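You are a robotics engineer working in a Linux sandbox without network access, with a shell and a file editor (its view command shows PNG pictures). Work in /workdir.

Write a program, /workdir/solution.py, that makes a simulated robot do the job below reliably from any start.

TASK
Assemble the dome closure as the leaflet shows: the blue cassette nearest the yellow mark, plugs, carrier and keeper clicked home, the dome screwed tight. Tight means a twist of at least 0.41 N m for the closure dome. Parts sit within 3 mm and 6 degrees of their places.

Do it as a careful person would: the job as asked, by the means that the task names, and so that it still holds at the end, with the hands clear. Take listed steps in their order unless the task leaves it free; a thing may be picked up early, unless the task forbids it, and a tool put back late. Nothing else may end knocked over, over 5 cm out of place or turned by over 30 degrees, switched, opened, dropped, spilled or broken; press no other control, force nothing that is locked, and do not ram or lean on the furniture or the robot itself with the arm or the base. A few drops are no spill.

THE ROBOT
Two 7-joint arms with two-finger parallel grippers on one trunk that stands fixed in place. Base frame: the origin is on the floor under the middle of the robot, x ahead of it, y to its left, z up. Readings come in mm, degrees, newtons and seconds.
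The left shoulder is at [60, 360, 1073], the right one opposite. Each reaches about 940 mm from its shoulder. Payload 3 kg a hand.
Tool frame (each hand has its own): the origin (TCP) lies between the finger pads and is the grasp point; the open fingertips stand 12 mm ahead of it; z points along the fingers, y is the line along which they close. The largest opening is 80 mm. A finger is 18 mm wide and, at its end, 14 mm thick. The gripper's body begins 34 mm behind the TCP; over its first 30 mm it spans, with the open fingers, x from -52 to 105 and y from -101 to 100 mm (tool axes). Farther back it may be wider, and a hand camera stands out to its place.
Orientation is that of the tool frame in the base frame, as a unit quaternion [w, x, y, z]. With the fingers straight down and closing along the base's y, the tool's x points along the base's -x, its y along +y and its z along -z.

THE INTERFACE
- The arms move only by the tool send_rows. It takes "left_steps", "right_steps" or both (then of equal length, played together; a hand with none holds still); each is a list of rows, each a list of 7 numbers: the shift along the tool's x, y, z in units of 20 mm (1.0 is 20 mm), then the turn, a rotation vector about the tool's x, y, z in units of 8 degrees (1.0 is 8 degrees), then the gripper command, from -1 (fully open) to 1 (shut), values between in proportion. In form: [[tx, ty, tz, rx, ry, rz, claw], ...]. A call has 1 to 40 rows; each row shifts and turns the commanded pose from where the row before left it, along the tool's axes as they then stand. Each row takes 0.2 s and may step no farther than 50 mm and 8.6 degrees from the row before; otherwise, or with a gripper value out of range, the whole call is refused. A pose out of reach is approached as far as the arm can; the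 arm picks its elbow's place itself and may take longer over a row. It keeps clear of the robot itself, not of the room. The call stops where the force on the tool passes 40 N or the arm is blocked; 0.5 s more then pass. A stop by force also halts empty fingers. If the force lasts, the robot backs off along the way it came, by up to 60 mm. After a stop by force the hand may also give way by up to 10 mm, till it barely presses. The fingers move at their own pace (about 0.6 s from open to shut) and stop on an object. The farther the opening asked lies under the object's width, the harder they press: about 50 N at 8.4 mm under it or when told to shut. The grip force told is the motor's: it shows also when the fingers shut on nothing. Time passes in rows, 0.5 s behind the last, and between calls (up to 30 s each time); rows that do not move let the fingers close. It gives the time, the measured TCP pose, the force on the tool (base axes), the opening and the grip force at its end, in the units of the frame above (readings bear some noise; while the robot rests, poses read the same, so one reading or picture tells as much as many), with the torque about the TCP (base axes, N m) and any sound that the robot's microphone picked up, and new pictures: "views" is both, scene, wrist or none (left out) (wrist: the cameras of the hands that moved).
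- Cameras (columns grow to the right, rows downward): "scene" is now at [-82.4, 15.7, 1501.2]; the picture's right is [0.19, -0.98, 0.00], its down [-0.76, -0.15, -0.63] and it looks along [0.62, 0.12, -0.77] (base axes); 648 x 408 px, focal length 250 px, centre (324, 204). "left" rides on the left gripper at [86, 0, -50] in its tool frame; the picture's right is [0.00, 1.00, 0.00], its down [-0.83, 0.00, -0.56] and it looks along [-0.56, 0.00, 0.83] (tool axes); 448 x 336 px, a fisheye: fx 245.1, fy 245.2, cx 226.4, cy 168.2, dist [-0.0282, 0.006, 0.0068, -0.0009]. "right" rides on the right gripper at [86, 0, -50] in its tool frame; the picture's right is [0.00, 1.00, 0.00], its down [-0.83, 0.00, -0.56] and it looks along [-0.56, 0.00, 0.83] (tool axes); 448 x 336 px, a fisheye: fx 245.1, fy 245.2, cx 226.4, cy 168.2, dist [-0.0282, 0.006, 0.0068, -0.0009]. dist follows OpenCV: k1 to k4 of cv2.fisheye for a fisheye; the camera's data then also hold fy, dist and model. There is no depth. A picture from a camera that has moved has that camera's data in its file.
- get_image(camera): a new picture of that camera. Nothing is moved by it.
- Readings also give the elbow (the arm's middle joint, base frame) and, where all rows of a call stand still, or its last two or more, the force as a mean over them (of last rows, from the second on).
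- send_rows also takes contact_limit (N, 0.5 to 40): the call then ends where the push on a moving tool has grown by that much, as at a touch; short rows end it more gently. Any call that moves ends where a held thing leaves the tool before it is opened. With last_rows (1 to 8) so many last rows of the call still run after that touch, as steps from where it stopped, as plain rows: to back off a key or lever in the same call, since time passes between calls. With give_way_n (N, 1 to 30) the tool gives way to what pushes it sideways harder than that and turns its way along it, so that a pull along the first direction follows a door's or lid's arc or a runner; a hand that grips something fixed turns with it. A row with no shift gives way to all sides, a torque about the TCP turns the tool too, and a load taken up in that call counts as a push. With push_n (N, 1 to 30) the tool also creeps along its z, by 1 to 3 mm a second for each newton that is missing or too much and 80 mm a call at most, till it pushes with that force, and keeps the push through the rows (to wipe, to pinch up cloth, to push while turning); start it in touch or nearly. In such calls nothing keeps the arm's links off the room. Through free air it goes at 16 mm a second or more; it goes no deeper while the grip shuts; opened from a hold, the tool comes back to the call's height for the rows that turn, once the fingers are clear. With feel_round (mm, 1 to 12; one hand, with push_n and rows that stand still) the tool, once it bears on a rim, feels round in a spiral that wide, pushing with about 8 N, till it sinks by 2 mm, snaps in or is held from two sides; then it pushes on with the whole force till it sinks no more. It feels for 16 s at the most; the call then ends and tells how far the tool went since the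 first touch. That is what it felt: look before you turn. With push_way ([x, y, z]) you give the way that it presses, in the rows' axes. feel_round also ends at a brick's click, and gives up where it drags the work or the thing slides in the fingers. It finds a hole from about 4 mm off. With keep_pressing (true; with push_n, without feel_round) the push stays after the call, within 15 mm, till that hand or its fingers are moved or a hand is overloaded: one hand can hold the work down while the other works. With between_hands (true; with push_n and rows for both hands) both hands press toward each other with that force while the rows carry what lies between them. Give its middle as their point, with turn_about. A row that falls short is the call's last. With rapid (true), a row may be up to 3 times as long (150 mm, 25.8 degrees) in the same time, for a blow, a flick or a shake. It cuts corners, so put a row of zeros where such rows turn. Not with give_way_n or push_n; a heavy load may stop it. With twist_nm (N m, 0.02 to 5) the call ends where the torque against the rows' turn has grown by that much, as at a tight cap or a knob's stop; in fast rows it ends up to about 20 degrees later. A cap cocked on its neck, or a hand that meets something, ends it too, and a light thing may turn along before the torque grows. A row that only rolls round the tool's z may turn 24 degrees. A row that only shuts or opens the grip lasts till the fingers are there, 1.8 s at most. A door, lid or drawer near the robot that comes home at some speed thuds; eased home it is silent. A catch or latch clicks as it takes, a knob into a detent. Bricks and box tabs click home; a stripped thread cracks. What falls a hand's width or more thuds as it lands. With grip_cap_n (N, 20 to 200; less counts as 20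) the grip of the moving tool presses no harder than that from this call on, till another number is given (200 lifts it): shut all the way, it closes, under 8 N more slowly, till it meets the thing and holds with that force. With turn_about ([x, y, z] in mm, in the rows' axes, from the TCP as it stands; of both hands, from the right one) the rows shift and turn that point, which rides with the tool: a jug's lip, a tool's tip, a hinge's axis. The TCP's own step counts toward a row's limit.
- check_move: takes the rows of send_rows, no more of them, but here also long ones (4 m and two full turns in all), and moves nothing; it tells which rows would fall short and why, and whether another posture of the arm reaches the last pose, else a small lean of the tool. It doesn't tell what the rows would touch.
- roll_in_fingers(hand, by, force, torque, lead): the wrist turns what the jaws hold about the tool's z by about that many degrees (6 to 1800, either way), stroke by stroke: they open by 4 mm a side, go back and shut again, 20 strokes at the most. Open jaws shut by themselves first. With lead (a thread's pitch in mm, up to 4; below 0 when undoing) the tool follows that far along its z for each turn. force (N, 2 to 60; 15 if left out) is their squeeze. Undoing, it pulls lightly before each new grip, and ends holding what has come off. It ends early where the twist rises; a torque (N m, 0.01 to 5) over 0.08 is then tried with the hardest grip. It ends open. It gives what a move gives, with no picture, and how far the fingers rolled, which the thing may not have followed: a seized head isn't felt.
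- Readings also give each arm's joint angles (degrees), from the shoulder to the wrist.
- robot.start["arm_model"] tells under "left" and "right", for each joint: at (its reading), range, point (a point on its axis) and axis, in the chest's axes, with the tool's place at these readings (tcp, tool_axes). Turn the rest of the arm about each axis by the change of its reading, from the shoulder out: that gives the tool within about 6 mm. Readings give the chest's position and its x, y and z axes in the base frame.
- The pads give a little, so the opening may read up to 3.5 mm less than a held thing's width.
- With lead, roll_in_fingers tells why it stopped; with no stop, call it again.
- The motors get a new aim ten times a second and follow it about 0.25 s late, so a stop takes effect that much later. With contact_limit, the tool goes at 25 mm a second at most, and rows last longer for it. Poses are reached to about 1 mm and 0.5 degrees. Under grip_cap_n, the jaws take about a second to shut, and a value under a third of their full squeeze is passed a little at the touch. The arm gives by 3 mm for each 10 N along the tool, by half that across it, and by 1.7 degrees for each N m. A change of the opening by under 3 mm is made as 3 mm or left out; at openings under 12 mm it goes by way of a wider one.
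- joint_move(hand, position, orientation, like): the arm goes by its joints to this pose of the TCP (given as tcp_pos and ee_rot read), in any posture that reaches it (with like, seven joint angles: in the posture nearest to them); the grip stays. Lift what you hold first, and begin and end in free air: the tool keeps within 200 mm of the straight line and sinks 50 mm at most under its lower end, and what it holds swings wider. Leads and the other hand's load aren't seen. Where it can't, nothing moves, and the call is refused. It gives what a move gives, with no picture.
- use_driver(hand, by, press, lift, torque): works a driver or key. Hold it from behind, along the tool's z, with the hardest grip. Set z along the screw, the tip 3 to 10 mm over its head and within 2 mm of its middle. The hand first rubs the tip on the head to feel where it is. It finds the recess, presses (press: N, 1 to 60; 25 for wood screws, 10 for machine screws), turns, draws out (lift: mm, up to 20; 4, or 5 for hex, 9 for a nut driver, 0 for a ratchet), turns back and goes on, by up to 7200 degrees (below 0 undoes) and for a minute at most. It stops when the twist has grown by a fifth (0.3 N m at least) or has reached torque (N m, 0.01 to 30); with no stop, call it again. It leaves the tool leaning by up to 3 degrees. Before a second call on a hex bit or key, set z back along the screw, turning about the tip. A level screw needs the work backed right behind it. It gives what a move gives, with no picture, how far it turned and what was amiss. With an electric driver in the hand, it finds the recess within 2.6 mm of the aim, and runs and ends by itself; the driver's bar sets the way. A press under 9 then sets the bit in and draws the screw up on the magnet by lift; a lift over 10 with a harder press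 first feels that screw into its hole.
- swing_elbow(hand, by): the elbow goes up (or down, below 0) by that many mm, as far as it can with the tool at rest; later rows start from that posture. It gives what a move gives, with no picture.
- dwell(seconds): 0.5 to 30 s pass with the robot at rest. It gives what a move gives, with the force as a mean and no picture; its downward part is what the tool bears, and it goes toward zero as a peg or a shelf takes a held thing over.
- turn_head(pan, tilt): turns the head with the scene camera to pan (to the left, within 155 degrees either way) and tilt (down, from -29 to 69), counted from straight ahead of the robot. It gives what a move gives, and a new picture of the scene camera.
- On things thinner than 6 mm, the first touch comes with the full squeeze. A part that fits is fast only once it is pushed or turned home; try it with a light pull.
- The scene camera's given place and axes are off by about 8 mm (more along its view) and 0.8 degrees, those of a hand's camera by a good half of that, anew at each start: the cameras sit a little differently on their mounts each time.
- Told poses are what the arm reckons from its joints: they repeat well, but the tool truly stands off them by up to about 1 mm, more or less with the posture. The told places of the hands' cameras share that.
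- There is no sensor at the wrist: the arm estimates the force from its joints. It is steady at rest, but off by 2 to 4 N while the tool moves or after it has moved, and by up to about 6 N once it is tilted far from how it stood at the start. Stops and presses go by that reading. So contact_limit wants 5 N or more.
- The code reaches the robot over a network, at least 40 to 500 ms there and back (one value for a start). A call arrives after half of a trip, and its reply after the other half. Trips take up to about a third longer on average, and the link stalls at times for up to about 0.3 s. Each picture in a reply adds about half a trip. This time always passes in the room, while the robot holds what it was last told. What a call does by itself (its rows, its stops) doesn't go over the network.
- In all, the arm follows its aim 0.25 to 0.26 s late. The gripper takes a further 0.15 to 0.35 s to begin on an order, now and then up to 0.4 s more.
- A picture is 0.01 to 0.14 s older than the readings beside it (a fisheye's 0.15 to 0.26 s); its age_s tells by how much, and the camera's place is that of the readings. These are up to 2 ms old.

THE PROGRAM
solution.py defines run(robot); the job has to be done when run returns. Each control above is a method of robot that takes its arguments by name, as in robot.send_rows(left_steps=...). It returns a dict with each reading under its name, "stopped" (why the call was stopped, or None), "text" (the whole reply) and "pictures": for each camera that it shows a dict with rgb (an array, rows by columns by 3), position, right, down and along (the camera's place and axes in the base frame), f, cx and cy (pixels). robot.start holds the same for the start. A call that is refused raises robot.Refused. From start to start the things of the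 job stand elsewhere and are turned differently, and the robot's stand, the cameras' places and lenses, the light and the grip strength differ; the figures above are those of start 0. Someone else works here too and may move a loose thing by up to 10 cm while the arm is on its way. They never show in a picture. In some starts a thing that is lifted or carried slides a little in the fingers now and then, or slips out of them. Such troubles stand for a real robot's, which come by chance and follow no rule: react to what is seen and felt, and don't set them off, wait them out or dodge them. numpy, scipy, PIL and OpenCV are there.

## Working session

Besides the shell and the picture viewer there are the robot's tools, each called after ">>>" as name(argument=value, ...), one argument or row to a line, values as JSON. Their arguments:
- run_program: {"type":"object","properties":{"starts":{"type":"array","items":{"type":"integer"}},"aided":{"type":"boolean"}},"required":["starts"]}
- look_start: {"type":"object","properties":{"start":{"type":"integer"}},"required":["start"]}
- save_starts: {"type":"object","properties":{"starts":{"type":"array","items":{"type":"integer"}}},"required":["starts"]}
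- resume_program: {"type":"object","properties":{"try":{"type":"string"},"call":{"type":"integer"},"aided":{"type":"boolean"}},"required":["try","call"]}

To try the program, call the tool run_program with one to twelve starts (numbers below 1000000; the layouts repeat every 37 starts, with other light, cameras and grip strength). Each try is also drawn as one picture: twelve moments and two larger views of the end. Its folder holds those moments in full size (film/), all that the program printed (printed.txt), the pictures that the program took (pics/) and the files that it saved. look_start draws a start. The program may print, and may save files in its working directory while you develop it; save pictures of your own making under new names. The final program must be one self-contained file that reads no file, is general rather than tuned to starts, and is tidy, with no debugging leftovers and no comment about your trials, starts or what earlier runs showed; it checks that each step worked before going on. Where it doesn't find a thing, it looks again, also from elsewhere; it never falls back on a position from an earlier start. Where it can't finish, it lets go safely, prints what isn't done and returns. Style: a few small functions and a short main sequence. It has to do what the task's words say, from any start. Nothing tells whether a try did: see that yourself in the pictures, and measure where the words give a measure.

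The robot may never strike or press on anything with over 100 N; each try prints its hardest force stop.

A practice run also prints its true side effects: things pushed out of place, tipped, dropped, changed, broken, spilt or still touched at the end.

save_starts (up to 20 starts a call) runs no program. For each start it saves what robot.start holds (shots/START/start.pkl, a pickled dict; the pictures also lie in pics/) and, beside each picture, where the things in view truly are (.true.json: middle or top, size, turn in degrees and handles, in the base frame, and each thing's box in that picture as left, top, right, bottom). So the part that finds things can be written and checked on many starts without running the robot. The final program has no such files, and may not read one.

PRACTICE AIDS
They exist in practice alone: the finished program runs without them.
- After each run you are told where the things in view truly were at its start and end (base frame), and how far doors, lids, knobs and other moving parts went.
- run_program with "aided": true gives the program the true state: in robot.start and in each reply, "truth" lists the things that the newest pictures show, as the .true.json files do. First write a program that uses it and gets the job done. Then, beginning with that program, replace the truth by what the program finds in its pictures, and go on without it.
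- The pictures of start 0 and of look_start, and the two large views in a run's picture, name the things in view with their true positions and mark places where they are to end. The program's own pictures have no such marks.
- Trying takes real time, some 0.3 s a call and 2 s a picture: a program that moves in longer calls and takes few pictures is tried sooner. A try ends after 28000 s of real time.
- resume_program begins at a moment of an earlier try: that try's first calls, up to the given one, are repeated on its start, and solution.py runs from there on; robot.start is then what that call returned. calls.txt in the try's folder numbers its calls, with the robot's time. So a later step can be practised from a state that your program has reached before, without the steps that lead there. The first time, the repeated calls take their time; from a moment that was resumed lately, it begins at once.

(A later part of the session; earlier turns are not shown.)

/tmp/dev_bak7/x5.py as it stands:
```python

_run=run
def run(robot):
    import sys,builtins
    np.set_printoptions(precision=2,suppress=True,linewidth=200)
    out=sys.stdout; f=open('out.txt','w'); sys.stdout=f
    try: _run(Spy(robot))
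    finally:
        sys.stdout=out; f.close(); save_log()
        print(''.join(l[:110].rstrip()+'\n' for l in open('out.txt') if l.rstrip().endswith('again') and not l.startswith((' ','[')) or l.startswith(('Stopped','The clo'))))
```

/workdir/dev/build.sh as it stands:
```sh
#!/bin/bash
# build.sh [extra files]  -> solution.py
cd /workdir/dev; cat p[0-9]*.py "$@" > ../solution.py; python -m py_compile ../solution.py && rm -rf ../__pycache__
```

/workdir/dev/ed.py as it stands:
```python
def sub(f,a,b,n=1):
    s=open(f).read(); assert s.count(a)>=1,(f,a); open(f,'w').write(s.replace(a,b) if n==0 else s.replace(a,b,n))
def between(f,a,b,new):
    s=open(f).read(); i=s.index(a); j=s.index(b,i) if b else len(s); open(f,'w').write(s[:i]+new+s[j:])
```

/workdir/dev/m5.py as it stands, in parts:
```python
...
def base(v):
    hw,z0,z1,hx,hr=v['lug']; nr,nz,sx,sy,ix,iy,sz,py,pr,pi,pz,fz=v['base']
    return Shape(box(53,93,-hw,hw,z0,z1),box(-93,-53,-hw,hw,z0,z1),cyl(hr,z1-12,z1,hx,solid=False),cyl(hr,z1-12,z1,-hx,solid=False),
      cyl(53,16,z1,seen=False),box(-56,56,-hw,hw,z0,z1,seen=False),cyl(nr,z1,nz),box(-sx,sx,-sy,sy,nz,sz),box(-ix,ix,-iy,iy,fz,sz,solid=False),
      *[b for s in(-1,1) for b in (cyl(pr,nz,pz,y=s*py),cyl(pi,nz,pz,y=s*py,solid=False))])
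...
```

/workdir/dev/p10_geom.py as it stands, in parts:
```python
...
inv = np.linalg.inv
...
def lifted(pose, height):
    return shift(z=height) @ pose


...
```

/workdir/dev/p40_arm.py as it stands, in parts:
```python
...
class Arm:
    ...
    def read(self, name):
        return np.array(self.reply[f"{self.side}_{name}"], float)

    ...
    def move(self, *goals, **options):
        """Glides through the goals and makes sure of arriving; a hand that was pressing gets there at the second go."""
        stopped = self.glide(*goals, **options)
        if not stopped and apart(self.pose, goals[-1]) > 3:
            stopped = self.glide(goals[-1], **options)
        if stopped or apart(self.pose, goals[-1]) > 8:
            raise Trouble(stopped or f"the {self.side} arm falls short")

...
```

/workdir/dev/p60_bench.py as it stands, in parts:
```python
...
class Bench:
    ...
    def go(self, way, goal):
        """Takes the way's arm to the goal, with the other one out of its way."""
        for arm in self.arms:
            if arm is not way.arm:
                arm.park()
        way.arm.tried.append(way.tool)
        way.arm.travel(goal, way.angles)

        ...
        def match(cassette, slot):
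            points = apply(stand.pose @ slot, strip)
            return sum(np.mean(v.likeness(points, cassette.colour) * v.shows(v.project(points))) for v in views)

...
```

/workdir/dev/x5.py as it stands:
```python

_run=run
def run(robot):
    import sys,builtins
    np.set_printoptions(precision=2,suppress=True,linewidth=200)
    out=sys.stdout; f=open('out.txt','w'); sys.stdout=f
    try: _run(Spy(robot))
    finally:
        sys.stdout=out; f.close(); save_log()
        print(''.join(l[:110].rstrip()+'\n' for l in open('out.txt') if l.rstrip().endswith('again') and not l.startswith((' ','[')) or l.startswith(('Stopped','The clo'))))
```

```bash
cd /workdir/dev; grep -n "def tile" -A8 *.py | head -20; ls -t /tmp/*.png | head -3
```

```text
load.py:10:def tile(ims,W=1500,path='/tmp/a.png'):
load.py-11-    rows=[[]]
load.py-12-    for im in ims:
load.py-13-        if rows[-1] and sum(i.shape[1] for i in rows[-1])+im.shape[1]>W: rows.append([])
load.py-14-        rows[-1].append(im)
load.py-15-    W=max(sum(i.shape[1] for i in r) for r in rows); out=[]
load.py-16-    for r in rows:
load.py-17-        H=max(i.shape[0] for i in r); R=np.hstack([np.pad(i,((0,H-i.shape[0]),(0,0),(0,0))) for i in r]); out.append(np.pad(R,((0,0),(0,W-R.shape[1]),(0,0))))
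load.py-18-    cv2.imwrite(path,np.vstack(out))
--
meas.py:100:def tile(ims,W=1500,path='/tmp/a.png'):
meas.py-101-    rows=[[]]
meas.py-102-    for im in ims:
meas.py-103-        if rows[-1] and sum(i.shape[1] for i in rows[-1])+im.shape[1]>W: rows.append([])
meas.py-104-        rows[-1].append(im)
meas.py-105-    W=max(sum(i.shape[1] for i in r) for r in rows); out=[]
meas.py-106-    for r in rows:
meas.py-107-        H=max(i.shape[0] for i in r); R=np.hstack([np.pad(i,((0,H-i.shape[0]),(0,0),(0,0))) for i in r]); out.append(np.pad(R,((0,0),(0,W-R.shape[1]),(0,0))))
meas.py-108-    cv2.imwrite(path,np.vstack(out))
/tmp/a.png
/tmp/sheet.png
/tmp/b.png
```

View /tmp/a.png

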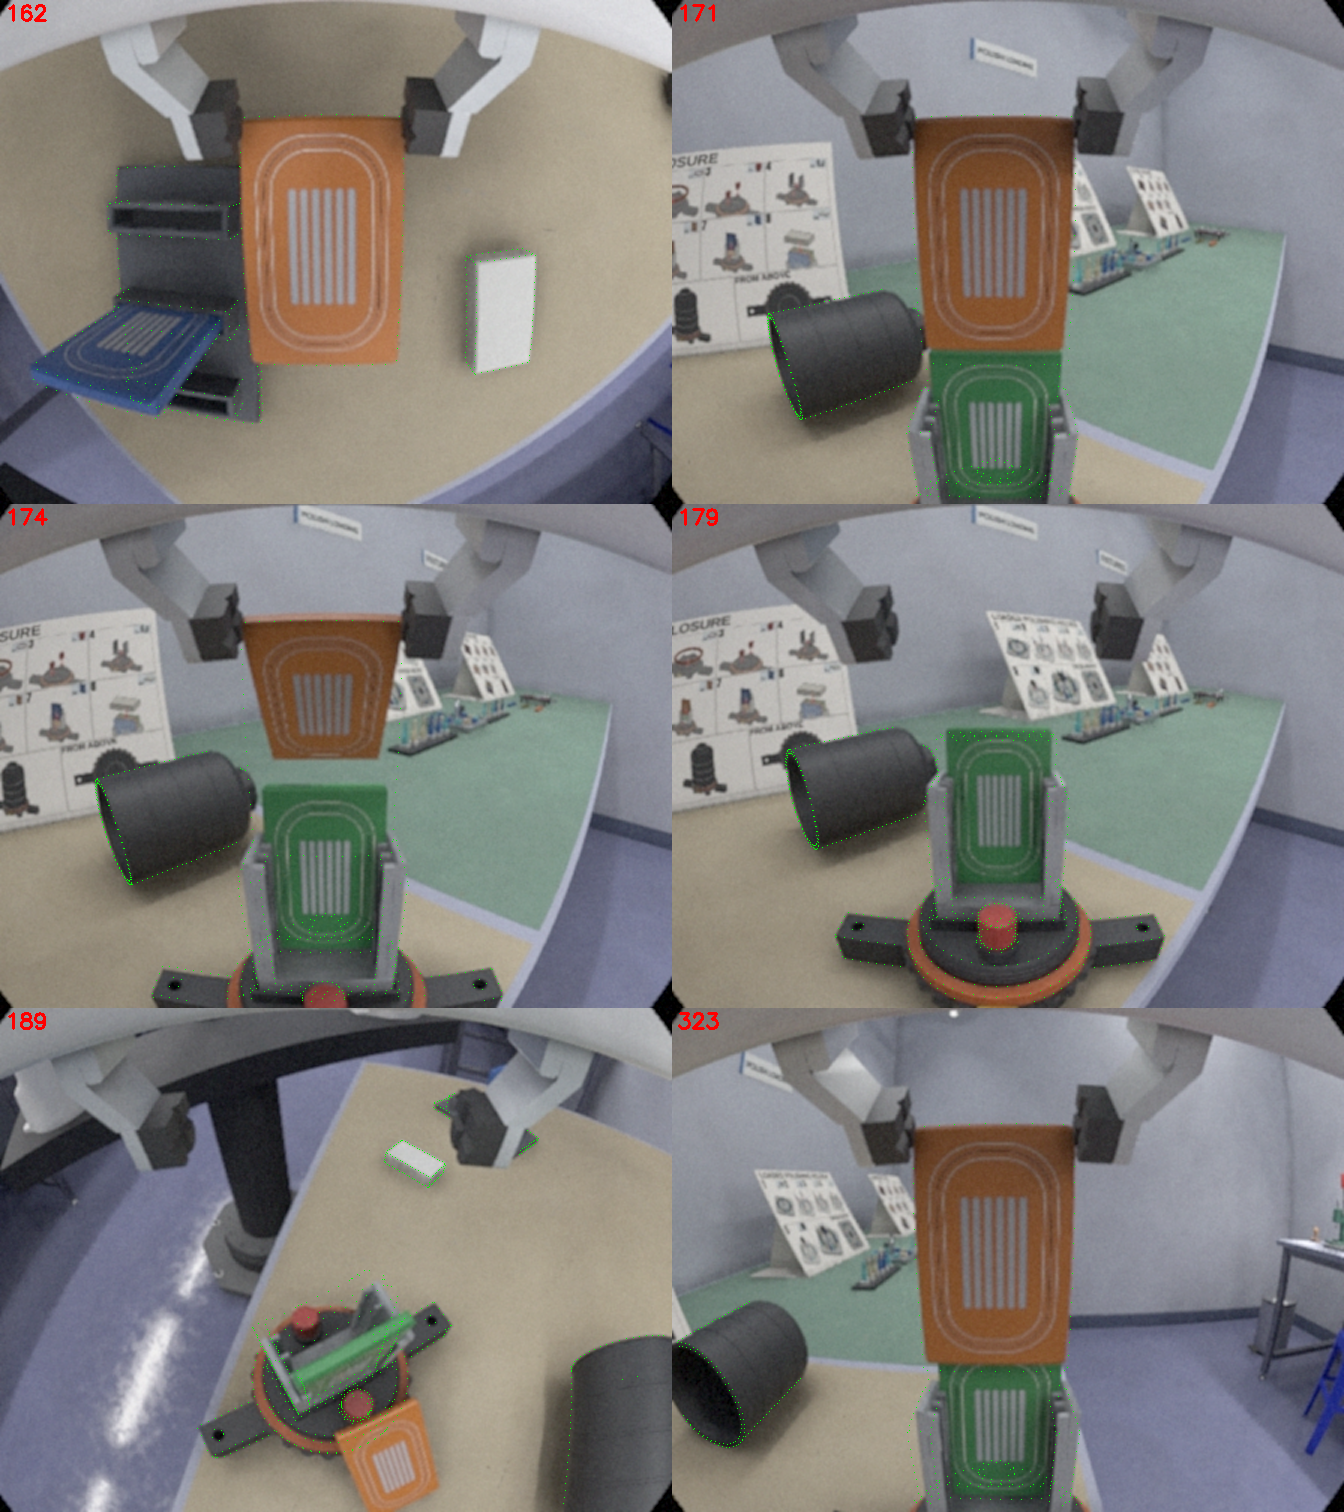

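```bash
cd /workdir/dev; sed -n '/^def line_up/,/^def press_home/p' p70_steps.py; grep -n "entry + 20" p*.py; sed -n '/^def check_load/,/^def coloured/p' p70_steps.py
```

```text
def line_up(bench, arm):
    """Brings the held part just over its seat; returns the seat's pose."""
    part, base, kind = arm.load, bench.base, arm.load.kind
    way = placing(arm, part, part.grip, part.in_hand, lifted(base.pose @ part.seat, kind.drop))
    if not way:
        raise Trouble(f"the {part.name} can't be set in as it is held")
    seat = inv(base.pose) @ lifted(way.tool, -kind.drop) @ part.in_hand
    bench.go(way, lifted(way.tool, kind.entry - kind.drop + 18))
    for height in (18, 4):
        arm.move(lifted(base.pose @ seat, kind.entry + height) @ inv(part.in_hand), pace=4, contact_limit=8)
        view = arm.look()
        check_load(arm, view)
        if part is not bench.dome:
            track(view, base)
    return base.pose @ seat


def press_home(arm):
p50_plan.py:153:    return best_way(arm, thing, grip, tools, grip.width + 10, thing.kind.entry + 20 if goal[2, 3] > TABLE + 35 else hover)
def check_load(arm, view):
    """Checks that the part is still held, and corrects its pose where it has slid in the fingers."""
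    part = arm.load
    if abs(arm.width - part.grip.width + 1) > 3 or arm.width < 1.5:
        raise Trouble(f"the {part.name} isn't held as it should be")
    firm, loose = (measure([view], part, part.pose, slack, arm.pose) for slack in (FIRM, LOOSE))
    note(part.name, 'held', firm, part.pose, arm.pose)
    note(part.name, '  loose', loose, part.pose, arm.pose)
    if firm.count > 30 and max(firm.quality, loose.quality) < 0.35:
        raise Trouble(f"the {part.name} isn't seen in the fingers as it was taken")
    if firm.count > 30 and loose.quality > firm.quality + 0.2:
        part.pose, part.in_hand = loose.pose, inv(arm.pose) @ loose.pose


def coloured(view, thing, pose):
```

```bash
cd /workdir/runs; python - <<'E'
import glob,re,numpy as np,collections
R=collections.defaultdict(list)
for f in sorted(glob.glob('0[3-5]*/out.txt')):
    ls=open(f).read().split('\n')
    for a,b in zip(ls,ls[1:]):
        m=re.match(r'\s*(\d+) (.*) held q(\S+) n(\d+) .*E\[(.*)\]',a); k=re.match(r'\s*(\d+) (.*?)\s+loose q(\S+) n(\d+) .*E\[(.*)\]',b)
        if m and k and int(m[4])>30:
            qf,ql=float(m[3]),float(k[3]); e=np.linalg.norm(np.array((k if ql>qf+.2 else m)[5].split(),float))
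            R[m[2].split()[-1]].append((max(qf,ql),e,qf,ql,f[:-8],m[1]))
for n,v in R.items():
    q=np.array([x[0] for x in v]); e=np.array([x[1] for x in v])
    print(n,len(v),'good q pct',np.percentile(q[e<4],[0,0.5,1,2,5,50]).round(2))
    for x in sorted(v):
        if x[1]>=4 and x[0]>=0.35: print('    ',x[0],round(x[1],1),x[2:])
E
```

```text
ring 282 good q pct [0.54 0.55 0.56 0.59 0.62 0.73]
plug 701 good q pct [0.22 0.33 0.49 0.5  0.58 0.78]
     0.57 4.1 (0.53, 0.57, '042_start134', '260')
     0.59 4.1 (0.5, 0.59, '041_start134', '239')
     0.69 4.1 (0.41, 0.69, '037_start72', '176')
carrier 317 good q pct [0.41 0.44 0.48 0.49 0.51 0.64]
     0.4 27.0 (0.24, 0.4, '034_start52', '246')
     0.63 4.1 (0.39, 0.63, '043_start141', '568')
cassette 818 good q pct [0.32 0.5  0.52 0.63 0.7  0.83]
     0.44 25.5 (0.27, 0.44, '050_start1005', '174')
     0.47 7.3 (0.17, 0.47, '039_start113', '1028')
     0.52 7.1 (0.52, 0.51, '039_start113', '1034')
     0.57 8.0 (0.54, 0.57, '039_start113', '1036')
     0.59 12.0 (0.47, 0.59, '040_start121', '80')
     0.6 8.1 (0.51, 0.6, '039_start113', '1040')
     0.68 9.1 (0.51, 0.68, '037_start56', '385')
     0.69 9.1 (0.55, 0.69, '038_start87', '373')
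     0.73 7.1 (0.57, 0.73, '036_start55', '412')
     0.81 4.0 (0.61, 0.81, '038_start82', '429')
keeper 277 good q pct [0.47 0.47 0.49 0.53 0.58 0.74]
     0.36 5.9 (0.2, 0.36, '043_start130', '1291')
     0.53 4.2 (0.32, 0.53, '043_start130', '1103')
     0.78 4.1 (0.76, 0.78, '043_start130', '1721')
     0.83 4.2 (0.78, 0.83, '043_start130', '1727')
     0.84 5.0 (0.84, 0.81, '043_start130', '1763')
     0.85 4.0 (0.65, 0.85, '043_start130', '1751')
     0.88 4.4 (0.65, 0.88, '043_start130', '1757')
dome 241 good q pct [0.34 0.35 0.44 0.46 0.53 0.67]
     0.54 7.1 (0.54, 0.54, '036_start64', '474')
     0.56 6.1 (0.56, 0.52, '036_start64', '478')
     0.61 6.0 (0.61, 0.61, '031_start38', '384')
     0.63 5.2 (0.63, 0.58, '031_start38', '392')
     0.65 5.0 (0.6, 0.65, '031_start38', '388')
     0.65 5.0 (0.65, 0.65, '031_start38', '408')
     0.66 5.0 (0.58, 0.66, '031_start38', '400')
     0.68 5.0 (0.59, 0.68, '031_start38', '412')
     0.69 5.0 (0.51, 0.69, '034_start52', '462')
     0.7 5.0 (0.53, 0.7, '034_start52', '460')
     0.71 5.0 (0.65, 0.71, '031_start38', '396')
     0.71 6.2 (0.65, 0.71, '031_start38', '404')
```

```bash
cd /workdir/runs; python - <<'E'
import glob,re,numpy as np,collections
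R=collections.defaultdict(list)
for f in sorted(glob.glob('0[3-5]*/out.txt')):
    ls=open(f).read().split('\n')
    for a,b in zip(ls,ls[1:]):
        m=re.match(r'\s*(\d+) (.*) held q(\S+) n(\d+) \[(.*)\] E\[(.*)\]',a); k=re.match(r'\s*(\d+) (.*?)\s+loose q(\S+) n(\d+) \[(.*)\] E\[(.*)\]',b)
        if m and k and int(m[4])>30:
            ef,el=(np.array(x[6].split(),float) for x in (m,k)); d=np.array(m[5].split(),float)
            R[m[2].split()[-1]].append((float(k[3])-float(m[3]),np.linalg.norm(ef),np.linalg.norm(el),f[:-8],m[1],m[3],k[3],k[5],m[6],k[6]))
for n,v in R.items():
    print(n)
    for lo,hi in ((-1,.05),(.05,.1),(.1,.15),(.15,.2),(.2,1)):
        w=[x for x in v if lo<x[0]<=hi]
        if w: print('   ',lo,hi,len(w),'firm',np.mean([x[1] for x in w]).round(2),'loose',np.mean([x[2] for x in w]).round(2),'loose better by 1:',sum(x[1]-x[2]>1 for x in w),'worse by 1:',sum(x[2]-x[1]>1 for x in w))
for x in R['cassette']:
    if .07<x[0]<=.2: print(x[3:])
E
```

```text
ring
    -1 0.05 256 firm 0.97 loose 1.01 loose better by 1: 1 worse by 1: 0
    0.05 0.1 19 firm 1.35 loose 1.0 loose better by 1: 1 worse by 1: 0
    0.15 0.2 2 firm 1.37 loose 0.87 loose better by 1: 1 worse by 1: 0
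    0.2 1 5 firm 3.68 loose 0.77 loose better by 1: 4 worse by 1: 0
plug
    -1 0.05 482 firm 0.99 loose 1.23 loose better by 1: 9 worse by 1: 44
    0.05 0.1 87 firm 1.03 loose 1.48 loose better by 1: 4 worse by 1: 15
    0.1 0.15 42 firm 1.36 loose 1.66 loose better by 1: 3 worse by 1: 12
    0.15 0.2 36 firm 1.17 loose 1.9 loose better by 1: 2 worse by 1: 16
    0.2 1 54 firm 1.57 loose 1.98 loose better by 1: 10 worse by 1: 18
carrier
    -1 0.05 207 firm 1.3 loose 1.34 loose better by 1: 4 worse by 1: 4
    0.05 0.1 49 firm 1.61 loose 1.46 loose better by 1: 2 worse by 1: 2
    0.1 0.15 31 firm 1.55 loose 1.12 loose better by 1: 3 worse by 1: 1
    0.15 0.2 20 firm 2.86 loose 2.37 loose better by 1: 4 worse by 1: 1
    0.2 1 10 firm 1.61 loose 1.46 loose better by 1: 1 worse by 1: 2
cassette
    -1 0.05 683 firm 1.12 loose 1.03 loose better by 1: 22 worse by 1: 6
    0.05 0.1 34 firm 1.72 loose 1.61 loose better by 1: 7 worse by 1: 5
    0.1 0.15 20 firm 2.31 loose 1.97 loose better by 1: 6 worse by 1: 2
    0.15 0.2 37 firm 2.56 loose 1.74 loose better by 1: 15 worse by 1: 1
    0.2 1 44 firm 3.14 loose 1.24 loose better by 1: 24 worse by 1: 0
keeper
    -1 0.05 210 firm 1.13 loose 1.21 loose better by 1: 7 worse by 1: 13
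    0.05 0.1 33 firm 1.14 loose 1.23 loose better by 1: 1 worse by 1: 2
    0.1 0.15 9 firm 1.52 loose 1.28 loose better by 1: 3 worse by 1: 0
    0.15 0.2 8 firm 3.06 loose 2.85 loose better by 1: 2 worse by 1: 3
    0.2 1 17 firm 2.23 loose 1.82 loose better by 1: 6 worse by 1: 5
dome
    -1 0.05 181 firm 1.11 loose 1.17 loose better by 1: 2 worse by 1: 7
    0.05 0.1 25 firm 1.93 loose 1.24 loose better by 1: 4 worse by 1: 1
    0.1 0.15 13 firm 1.57 loose 1.52 loose better by 1: 0 worse by 1: 1
    0.15 0.2 11 firm 2.2 loose 1.54 loose better by 1: 3 worse by 1: 2
    0.2 1 11 firm 3.95 loose 1.09 loose better by 1: 5 worse by 1: 1
('030_start37', '227', '0.61', '0.73', ' 0.6 -0.  -0.8 -0.1 -1.2 -0. ', '-0. -0. -0.', '-0. -0.  0.')
('030_start42', '150', '0.49', '0.67', ' 0.6 -0.1 -1.3  0.3 -1.5  0. ', ' 0. -0. -1.', ' 1. -0.  1.')
('030_start42', '194', '0.53', '0.68', ' 0.8 -0.  -1.1  0.1 -1.4  0.1', '-0. -0. -1.', '-0. -0. -0.')
('030_start44', '373', '0.72', '0.81', '-0.2  0.1 -0.5  0.4 -0.4 -0.4', '-1.  0. -0.', '-1.  0. -0.')
('030_start45', '246', '0.57', '0.75', ' 0.3 -0.  -0.9 -0.1  0.2  0. ', '-1.  1. -1.', '-0.  1. -0.')
('030_start46', '289', '0.66', '0.75', ' 1.1 -0.  -0.6  0.1 -0.5  0. ', '-1.  0. -0.', '0. 0. 0.')
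('030_start46', '327', '0.64', '0.80', '-0.9  0.  -3.3 -0.3  1.3  0.1', ' 1.  0. -0.', ' 1. -0.  3.')
('031_start47', '283', '0.63', '0.83', ' 0.3 -0.  -1.1 -0.1 -0.7  0. ', ' 1. -0. -1.', ' 0. -0.  0.')
('031_start47', '287', '0.67', '0.87', ' 0.2  0.  -1.1 -0.  -0.7 -0. ', ' 0. -2. -0.', ' 0. -2.  1.')
('034_start40', '310', '0.65', '0.84', ' 0.  -0.1 -1.4  0.1 -0.8  0. ', ' 1.  1. -2.', ' 0.  1. -0.')
('034_start40', '316', '0.64', '0.83', ' 0.3 -0.1 -1.5  0.1 -0.9  0. ', ' 1. -0. -1.', ' 1. -0.  1.')
('034_start40', '318', '0.69', '0.81', '-0.2 -0.1 -1.2  0.1 -0.1 -0.1', ' 1.  0. -2.', ' 1.  0. -0.')
('034_start40', '342', '0.62', '0.78', ' 0.8 -0.1 -1.2 -0.1 -1.4  0.1', '1. 0. 0.', '1. 0. 1.')
('034_start40', '348', '0.68', '0.87', ' 0.9 -0.1 -1.3 -0.1 -1.6  0. ', ' 2.  0. -0.', ' 1. -0.  1.')
('034_start55', '327', '0.67', '0.80', ' 0.6 -0.  -0.9  0.1 -1.1 -0.1', ' 1.  0. -1.', ' 1. -0. -0.')
('034_start55', '334', '0.71', '0.90', ' 0.6 -0.  -0.9  0.1 -1.2 -0. ', ' 0. -2. -1.', ' 0. -1. -0.')
('034_start55', '336', '0.68', '0.86', ' 0.6 -0.  -0.9  0.1 -1.2  0. ', '-0. -2. -1.', '-0. -1. -0.')
('036_start55', '359', '0.76', '0.86', ' 0.9  0.   2.9  0.1 -2.   0. ', '-1. -1.  3.', '-1. -1.  0.')
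('036_start55', '412', '0.57', '0.73', '-1.4 -0.   2.   0.1  2.7 -0. ', '1. 0. 7.', '0. 0. 5.')
('036_start60', '445', '0.75', '0.84', ' 0.4  0.1 -0.8 -0.6 -1.4  0.1', ' 1. -1.  0.', ' 0. -0.  1.')
('036_start60', '449', '0.74', '0.85', ' 0.4  0.1 -0.8 -0.6 -1.4  0.1', ' 0. -1. -1.', ' 0. -1. -0.')
('036_start60', '453', '0.75', '0.85', ' 0.3  0.1 -0.9 -0.6 -0.7  0.2', ' 1. -0. -1.', ' 0. -0. -0.')
('036_start62', '366', '0.60', '0.79', ' 0.2 -0.   0.6 -0.  -1.4  0.1', ' 0. -0. -0.', ' 0. -0. -1.')
('036_start65', '449', '0.78', '0.86', ' 0.3  0.2 -0.6 -0.7 -0.8  0.2', '1. 1. 1.', '0. 1. 1.')
('037_start43', '348', '0.60', '0.77', '-1.1 -0.  -0.2  0.2  1.4 -0.1', '-1. -1. -2.', '-1. -0. -1.')
('037_start56', '383', '0.74', '0.88', ' 0.4 -0.1  2.3  0.1 -0.9  0. ', ' 1. -0.  2.', ' 1. -0.  0.')
('037_start56', '385', '0.51', '0.68', '-0.5 -0.1  6.1  0.1  1.  -0. ', ' 1. -0.  9.', ' 0. -0.  2.')
('037_start56', '445', '0.67', '0.86', ' 0.2  0.1 -1.  -0.1 -1.4  0.1', ' 1. -0. -0.', ' 0. -0.  0.')
('037_start56', '447', '0.61', '0.80', ' 0.2  0.  -1.  -0.1 -1.4  0.1', ' 1. -0. -1.', ' 0. -0. -0.')
('037_start69', '317', '0.55', '0.74', ' 0.1  0.1 -0.9 -0.3 -0.6 -0. ', '-0.  1. -1.', '-0.  1. -0.')
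('037_start69', '319', '0.56', '0.70', ' 0.   0.  -0.9 -0.3 -0.5 -0. ', '-1.  0. -0.', '-1.  0.  0.')
('037_start69', '389', '0.72', '0.79', ' 0.2 -0.2 -0.4 -0.1 -1.3  0.3', ' 0. -1. -0.', ' 0. -1. -0.')
('037_start72', '457', '0.68', '0.80', ' 0.8  0.1 -1.2  0.1 -0.7  0.1', '-1. -2. -0.', '-0. -1.  0.')
('038_start105', '451', '0.64', '0.83', ' 0.  -0.   0.9  0.  -1.2  0.1', '1. 0. 1.', ' 1.  0. -0.')
('038_start105', '461', '0.60', '0.78', ' 0.3 -0.1  0.6 -0.1 -1.1  0. ', '-1.  0.  1.', '-1.  0.  0.')
('038_start82', '427', '0.67', '0.84', ' 0.2 -0.   3.4 -0.1 -1.3  0.2', '-0. -1.  3.', '-1. -1.  0.')
('038_start87', '367', '0.60', '0.77', ' 0.1 -0.   2.6  0.1 -0.6 -0. ', '0. 0. 3.', '1. 1. 0.')
('038_start87', '373', '0.55', '0.69', '-0.4 -0.1  7.5  0.1  1.4 -0. ', '1. 0. 9.', '1. 0. 1.')
('038_start96', '436', '0.67', '0.86', ' 0.   0.  -1.  -0.1 -0.8 -0.1', ' 1.  0. -0.', '1. 0. 1.')
('039_start113', '1040', '0.51', '0.60', '-0.3 -0.   5.1  0.2  2.3 -0. ', '-1. -0. -8.', ' -1.  -0. -13.')
('039_start114', '464', '0.67', '0.79', '-0.3  0.1 -0.9 -0.3 -1.1 -0. ', ' 1. -0. -1.', ' 1. -0. -0.')
('039_start114', '466', '0.59', '0.72', '-0.4  0.1 -0.7 -0.2 -0.9  0. ', ' 1. -0. -1.', ' 1. -0. -0.')
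('040_start120', '142', '0.67', '0.79', ' 0.2  0.  -1.1  0.  -1.  -0. ', '-0.  1. -2.', '-1.  0. -1.')
('040_start121', '80', '0.47', '0.59', ' 0.2  0.  -7.7  0.1 -1.2 -0. ', '-1. -0. 12.', '-0. -0. 20.')
('040_start125', '136', '0.67', '0.86', ' 0.2 -0.1 -1.   0.2 -1.2 -0. ', ' 1.  0. -1.', ' 0. -0.  0.')
('040_start127', '196', '0.61', '0.75', ' 0.3  0.  -1.  -0.6 -1.2  0.3', ' 1. -0. -1.', ' 1. -0.  0.')
('041_start130', '1054', '0.62', '0.72', ' 0.9 -0.1 -1.2  0.1  0.6 -0.1', ' 2.  1. -1.', ' 1.  1. -0.')
('041_start130', '1270', '0.73', '0.84', '-1.1  0.   0.4  0.1  0.7 -0. ', '-1.  1.  1.', '-2.  0. -0.')
('041_start130', '1298', '0.71', '0.88', ' 1.7 -0.1 -1.   0.  -0.5  0.1', ' 0. -0. -0.', ' 0. -0.  0.')
('041_start130', '1327', '0.63', '0.83', '-2.1  0.   0.4  0.   0.9 -0. ', '-1.  0.  1.', '1. 0. 0.')
('042_start132', '558', '0.58', '0.76', '-2.  -0.1  0.4  0.1  0.6 -0.1', '-0.  1. -0.', '-1. -1. -1.')
('042_start134', '812', '0.75', '0.83', ' 1.   0.1 -0.7 -0.2 -1.6  0. ', ' 0. -3.  1.', ' 0. -2.  1.')
('042_start134', '814', '0.72', '0.80', ' 0.9  0.1 -0.7 -0.2 -1.6  0. ', ' 1. -2.  1.', ' 0. -1.  1.')
('042_start134', '999', '0.69', '0.76', ' 0.9 -0.  -1.1  0.1 -1.5  0.1', ' 1. -2.  1.', ' 0. -2.  1.')
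('042_start155', '767', '0.72', '0.80', ' 0.1 -0.  -0.6 -0.1 -1.1  0.1', ' 1. -0.  0.', ' 1. -0.  0.')
('043_start130', '700', '0.64', '0.77', ' 1.2 -0.4 -0.4  0.6  0.  -0. ', ' 1.  0. -1.', ' 0. -0. -0.')
('043_start130', '708', '0.74', '0.81', ' 1.2 -0.3 -0.7  0.5 -0.2  0.2', '-1. -0. -1.', '-0. -1. -0.')
('043_start130', '710', '0.71', '0.79', ' 0.9 -0.4 -0.4  0.4  1.   0.1', '-1.  1. -0.', '-1.  1.  0.')
('043_start130', '714', '0.67', '0.80', ' 1.  -0.4 -0.5  0.4  0.7  0.2', '-1.  0. -0.', '-1.  1.  0.')
('043_start131', '1000', '0.63', '0.78', ' 0.8 -0.  -1.   0.1  0.9 -0.1', '-1.  2. -2.', '-1.  1. -1.')
('043_start131', '1359', '0.65', '0.80', '-1.9 -0.   0.4  0.1  0.8 -0.1', '-2. -0. -0.', ' 0. -0. -1.')
('043_start131', '1421', '0.62', '0.81', '-1.7 -0.   0.2  0.1  0.9 -0.1', '-0.  0.  0.', '-0. -1. -0.')
('043_start131', '1594', '0.66', '0.84', '-2.1  0.   0.4  0.1  1.1  0. ', '-1.  0. -0.', ' 1.  0. -0.')
('043_start137', '790', '0.61', '0.77', ' 0.8  0.2 -1.   0.3  0.7 -0.3', ' 2. -2. -1.', ' 1. -1. -0.')
('043_start138', '496', '0.66', '0.78', ' 0.8  0.  -1.1 -0.3 -1.   0.1', ' 1.  2. -1.', '0. 1. 0.')
('043_start138', '498', '0.60', '0.76', ' 1.  -0.1 -1.2 -0.3 -1.1  0.1', ' 0.  2. -0.', '0. 1. 1.')
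('043_start140', '1094', '0.79', '0.87', ' 0.9 -0.1 -0.7 -0.2 -1.6 -0.2', ' 1. -2. -1.', ' 1. -1. -0.')
('043_start140', '1096', '0.71', '0.82', ' 0.8 -0.1 -0.7 -0.2 -1.6 -0.2', ' 1. -1. -0.', ' 1. -1.  0.')
('043_start140', '1200', '0.72', '0.80', ' 1.   0.1  1.3  0.4 -2.4 -0.4', '0. 0. 2.', '0. 0. 0.')
('043_start140', '1208', '0.67', '0.76', ' 0.9  0.   1.2  0.3 -1.5 -0.3', '0. 0. 1.', ' 0. -0. -0.')
('043_start141', '772', '0.61', '0.71', '-1.9  0.   0.4  0.2 -0.8 -0.1', '-0. -0. -1.', ' 1. -2. -1.')
('043_start141', '940', '0.60', '0.75', '-1.2 -0.   0.6  0.2 -1.4 -0.3', '-0.  0.  1.', ' 0.  1. -0.')
('043_start141', '978', '0.52', '0.64', ' 0.5  0.1  0.5  0.  -0.4  0.1', '-0. -0. -0.', '-1. -1. -1.')
('050_start1005', '162', '0.63', '0.76', ' 0.6 -0.1  0.3  0.1 -1.1 -0.1', ' 0. -0. -0.', '-0. -0. -0.')
('050_start1005', '174', '0.27', '0.44', '-0.4 -0.1  1.1  0.1 -3.9 -0. ', '-23.   0. -11.', '-19.  -0. -10.')
('050_start1005', '341', '0.63', '0.79', '-0.3 -0.  -0.6  0.   3.2 -0. ', ' 0. -1. -1.', '-0. -0.  0.')
```

```bash
cd /workdir/dev; cat > /tmp/e.py <<'E'
import sys; sys.path.insert(0,'/workdir/dev')
from ed import *
sub('p70_steps.py','''    bench.go(way, lifted(way.tool, kind.entry - kind.drop + 18))
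    for height in (18, 4):
        arm.move(lifted(base.pose @ seat, kind.entry + height) @ inv(part.in_hand), pace=4, contact_limit=8)
''','''    bench.go(way, lifted(way.tool, kind.entry - kind.drop + 28))
    for heights in ([28], [28, 4]):  # a part that has swung is set straight while it is still above its neighbours
        arm.move(*(lifted(base.pose @ seat, kind.entry + h) @ inv(part.in_hand) for h in heights), pace=4, contact_limit=8)
''')
E
python /tmp/e.py; sed -i 's/^STEPS=6/STEPS=5/' x_r3.py; ./build.sh x_truth.py x_log.py x_r3.py x5.py
```

```text
(no output)
```

>>> resume_program(
  try="048_start1005",
  call=468,
  aided=true,
)

```text
start 1005: the program ran to its end; ended at 1363 s after 257 calls; force stops 0; side effects: none; picture: runs/051_start1005/film.png
truly, at the start (base frame, mm): closure base middle [688.0, 65.0, 766.0], turned -48.0 degrees; blue splice cassette middle [512.0, 178.0, 788.0], turned -82.0 degrees; orange splice cassette middle [554.0, 184.0, 788.0], turned -82.0 degrees; green splice cassette middle [470.0, 173.0, 788.0], turned -82.0 degrees; sealing ring middle [671.0, -173.0, 744.0], turned -5.0 degrees; port plug middle [410.0, 132.0, 748.0], turned 98.0 degrees; port plug middle [902.0, -143.0, 748.0], turned 61.0 degrees; cassette carrier middle [580.0, -102.0, 755.0], turned 140.0 degrees; cassette keeper middle [538.0, 30.0, 747.0], turned 18.0 degrees; closure dome middle [866.0, -26.0, 787.0], turned -134.0 degrees; slotted stand middle [512.0, 178.0, 753.0], turned -82.0 degrees
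truly, at the end (base frame, mm): closure base middle [688.0, 65.0, 766.0], turned -48.0 degrees; blue splice cassette middle [512.0, 178.0, 788.0], turned -82.0 degrees; orange splice cassette middle [689.0, 65.0, 834.0], turned -48.0 degrees; green splice cassette middle [696.0, 71.0, 834.0], turned 132.0 degrees; sealing ring middle [688.0, 65.0, 768.0], turned 22.0 degrees; port plug middle [667.0, 46.0, 795.0], turned 32.0 degrees; cassette carrier middle [688.0, 65.0, 818.0], turned -48.0 degrees; cassette keeper middle [538.0, 30.0, 747.0], turned 18.0 degrees; closure dome middle [866.0, -26.0, 787.0], turned -134.0 degrees; slotted stand middle [512.0, 178.0, 753.0], turned -82.0 degrees; leaflet middle [966.0, 260.0, 873.0], turned -57.0 degrees
The closure part done
```

```bash
cd /workdir; cut -c1-190 runs/051_start1005/out.txt | head -70
```

```text
[('closure base', [688.0, 65.0, 766.0], 0), ('blue splice cassette', [512.0, 178.0, 788.0], 0), ('orange splice cassette', [573.0, 131.0, 747.0], 90), ('green splice cassette', [696.0, 71.0,
 38 orange cassette found q0.44 n461 [ 2.5 -6.2 -0.  -0.  -1.1 -0. ] E[2. 1. 3.]
 38 orange cassette fallen c0.53 9/49 q0.71 n478 [613.4 135.3 747.9 -58.  -77.9  65.9] E[1. 0. 1.]
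 38 DRAG orange cassette [-34.64 -20.     0.  ] ('behind', array([630.1, 163.6, 757.9,  90. , 155.9,  -0. ]))
[55] dragged [596.5 143.5 757. ] F[ 0.  1. -1.] w0.0 
 82 orange cassette found q0.52 n513 [-8.5 -4.3 -4.9  0.8 -9.  10.7] E[ 0.  1. -0.]
 82 orange cassette fallen c0.53 4/49 q0.56 n513 [587.4 120.7 742.6 -61.8 -79.8  79.8] E[-0.  1. -0.]
 82 DRAG orange cassette [-38.64 -10.35   0.  ] ('behind', array([600. , 124.4, 753.7, -23.5, 178.5,   0. ]))
[98] dragged [562.7 114.3 753.6] F[ 1. -0. -1.] w0.0 
 126 orange cassette found q0.71 n490 [-14.5  -3.7   0.5   0.   -0.8  -0. ] E[1. 0. 0.]
 126 orange cassette fallen c0.45 45/49 q0.74 n490 [475.8  90.5 744.2 -75.2  58.3 -57.8] E[ 0. -0.  1.]
 126 DRAG orange cassette [40.  0.  0.] ('behind', array([ 451.3,  100.8,  754.3, -127.3,  127.3,    0. ]))
[134] dragged [491.1 101.6 754.9] F[ 2. -0. -1.] w0.0 
 187 orange cassette found q0.55 n513 [10.8  3.2 -1.2 -0.1  7.8 -0.6] E[ 0. -0. -0.]
 187 orange cassette fallen c0.48 48/49 q0.56 n513 [506.6  93.6 742.8 -72.5  63.9 -63.9] E[ 0. -0. -0.]
 187 PLAN orange cassette left [6] 3.9 [609.9 -80.  743.   69.3 -69.3 -69.3]
 195 orange cassette tracked q0.54 n135 [-0.1  0.6  0.2 -0.  -0.   0. ] E[ 0.  0. -0.]
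 198 orange cassette tracked q0.54 n135 [0.2 0.1 0.3 0.  0.  0. ] E[0. 0. 0.]
 201 orange cassette held q0.68 n119 [ 0.2 -0.   0.4 -0.   0.3 -0.3] E[0. 0. 0.]
 201 orange cassette   loose q0.68 n119 [ 0.1  0.   0.6  0.1  0.5 -0.3] E[ 0.  0. -0.]
 217 orange cassette found q0.59 n148 [ 1.4 -2.  -0.   0.   1.5 -0. ] E[-1. -1. -0.]
 217 PLAN orange cassette right [2] 1.7 direct
 234 orange cassette tracked q0.85 n135 [-0.1  1.5 -0.4  0.  -1.1 -0. ] E[-1. -0. -0.]
 237 orange cassette tracked q0.85 n110 [ 0.2  0.2 -0.2  0.  -0.1  0. ] E[-0. -0. -1.]
 240 orange cassette held q0.80 n102 [ 0.   0.1 -0.1 -0.  -0.1 -0. ] E[ 0.  0. -0.]
 240 orange cassette   loose q0.81 n102 [ 0.7  0.1 -0.3 -0.  -0.9 -0. ] E[ 0.  0. -0.]
 250 orange cassette held q0.93 n102 [ 0.  -0.   0.  -0.  -0.2  0. ] E[1. 0. 1.]
 250 orange cassette   loose q0.92 n102 [ 0.5 -0.  -0.2 -0.  -0.8  0. ] E[1. 0. 1.]
 250 base tracked q0.55 n211 [ 1.4  0.1  0.1 -0.   0.  -1.4] E[1. 0. 0.]
 252 orange cassette held q0.93 n102 [-0.  -0.   0.  -0.  -0.3  0. ] E[1. 1. 1.]
 252 orange cassette   loose q0.91 n102 [ 0.6 -0.  -0.2 -0.  -1.1  0. ] E[1. 1. 1.]
 252 base tracked q0.65 n366 [-0.2  0.2  0.2 -0.   0.   1.1] E[1. 0. 0.]
[254] in (0, 0) [679.5  56.4 875.2] F[2. 2. 0.] w47.5 the force on the tool changed 
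 254    off [ 0.3  0.3  0.5  0.1 -0.2  0.2]
 257 orange cassette seated q0.78 n85 [1.2 1.1 0.9 1.3 0.3 0. ] E[1. 1. 1.]
 257    colour 0.54
The closure part done
```

```bash
cd /workdir; rm -rf bak12; mkdir bak12; cp dev/p*.py bak12/; cd dev; ./build.sh x_truth.py x_log.py x_chaos.py x5.py; df -h /workdir | tail -1
```

```text
/dev/vda        252G   11G   71G  14% /
```

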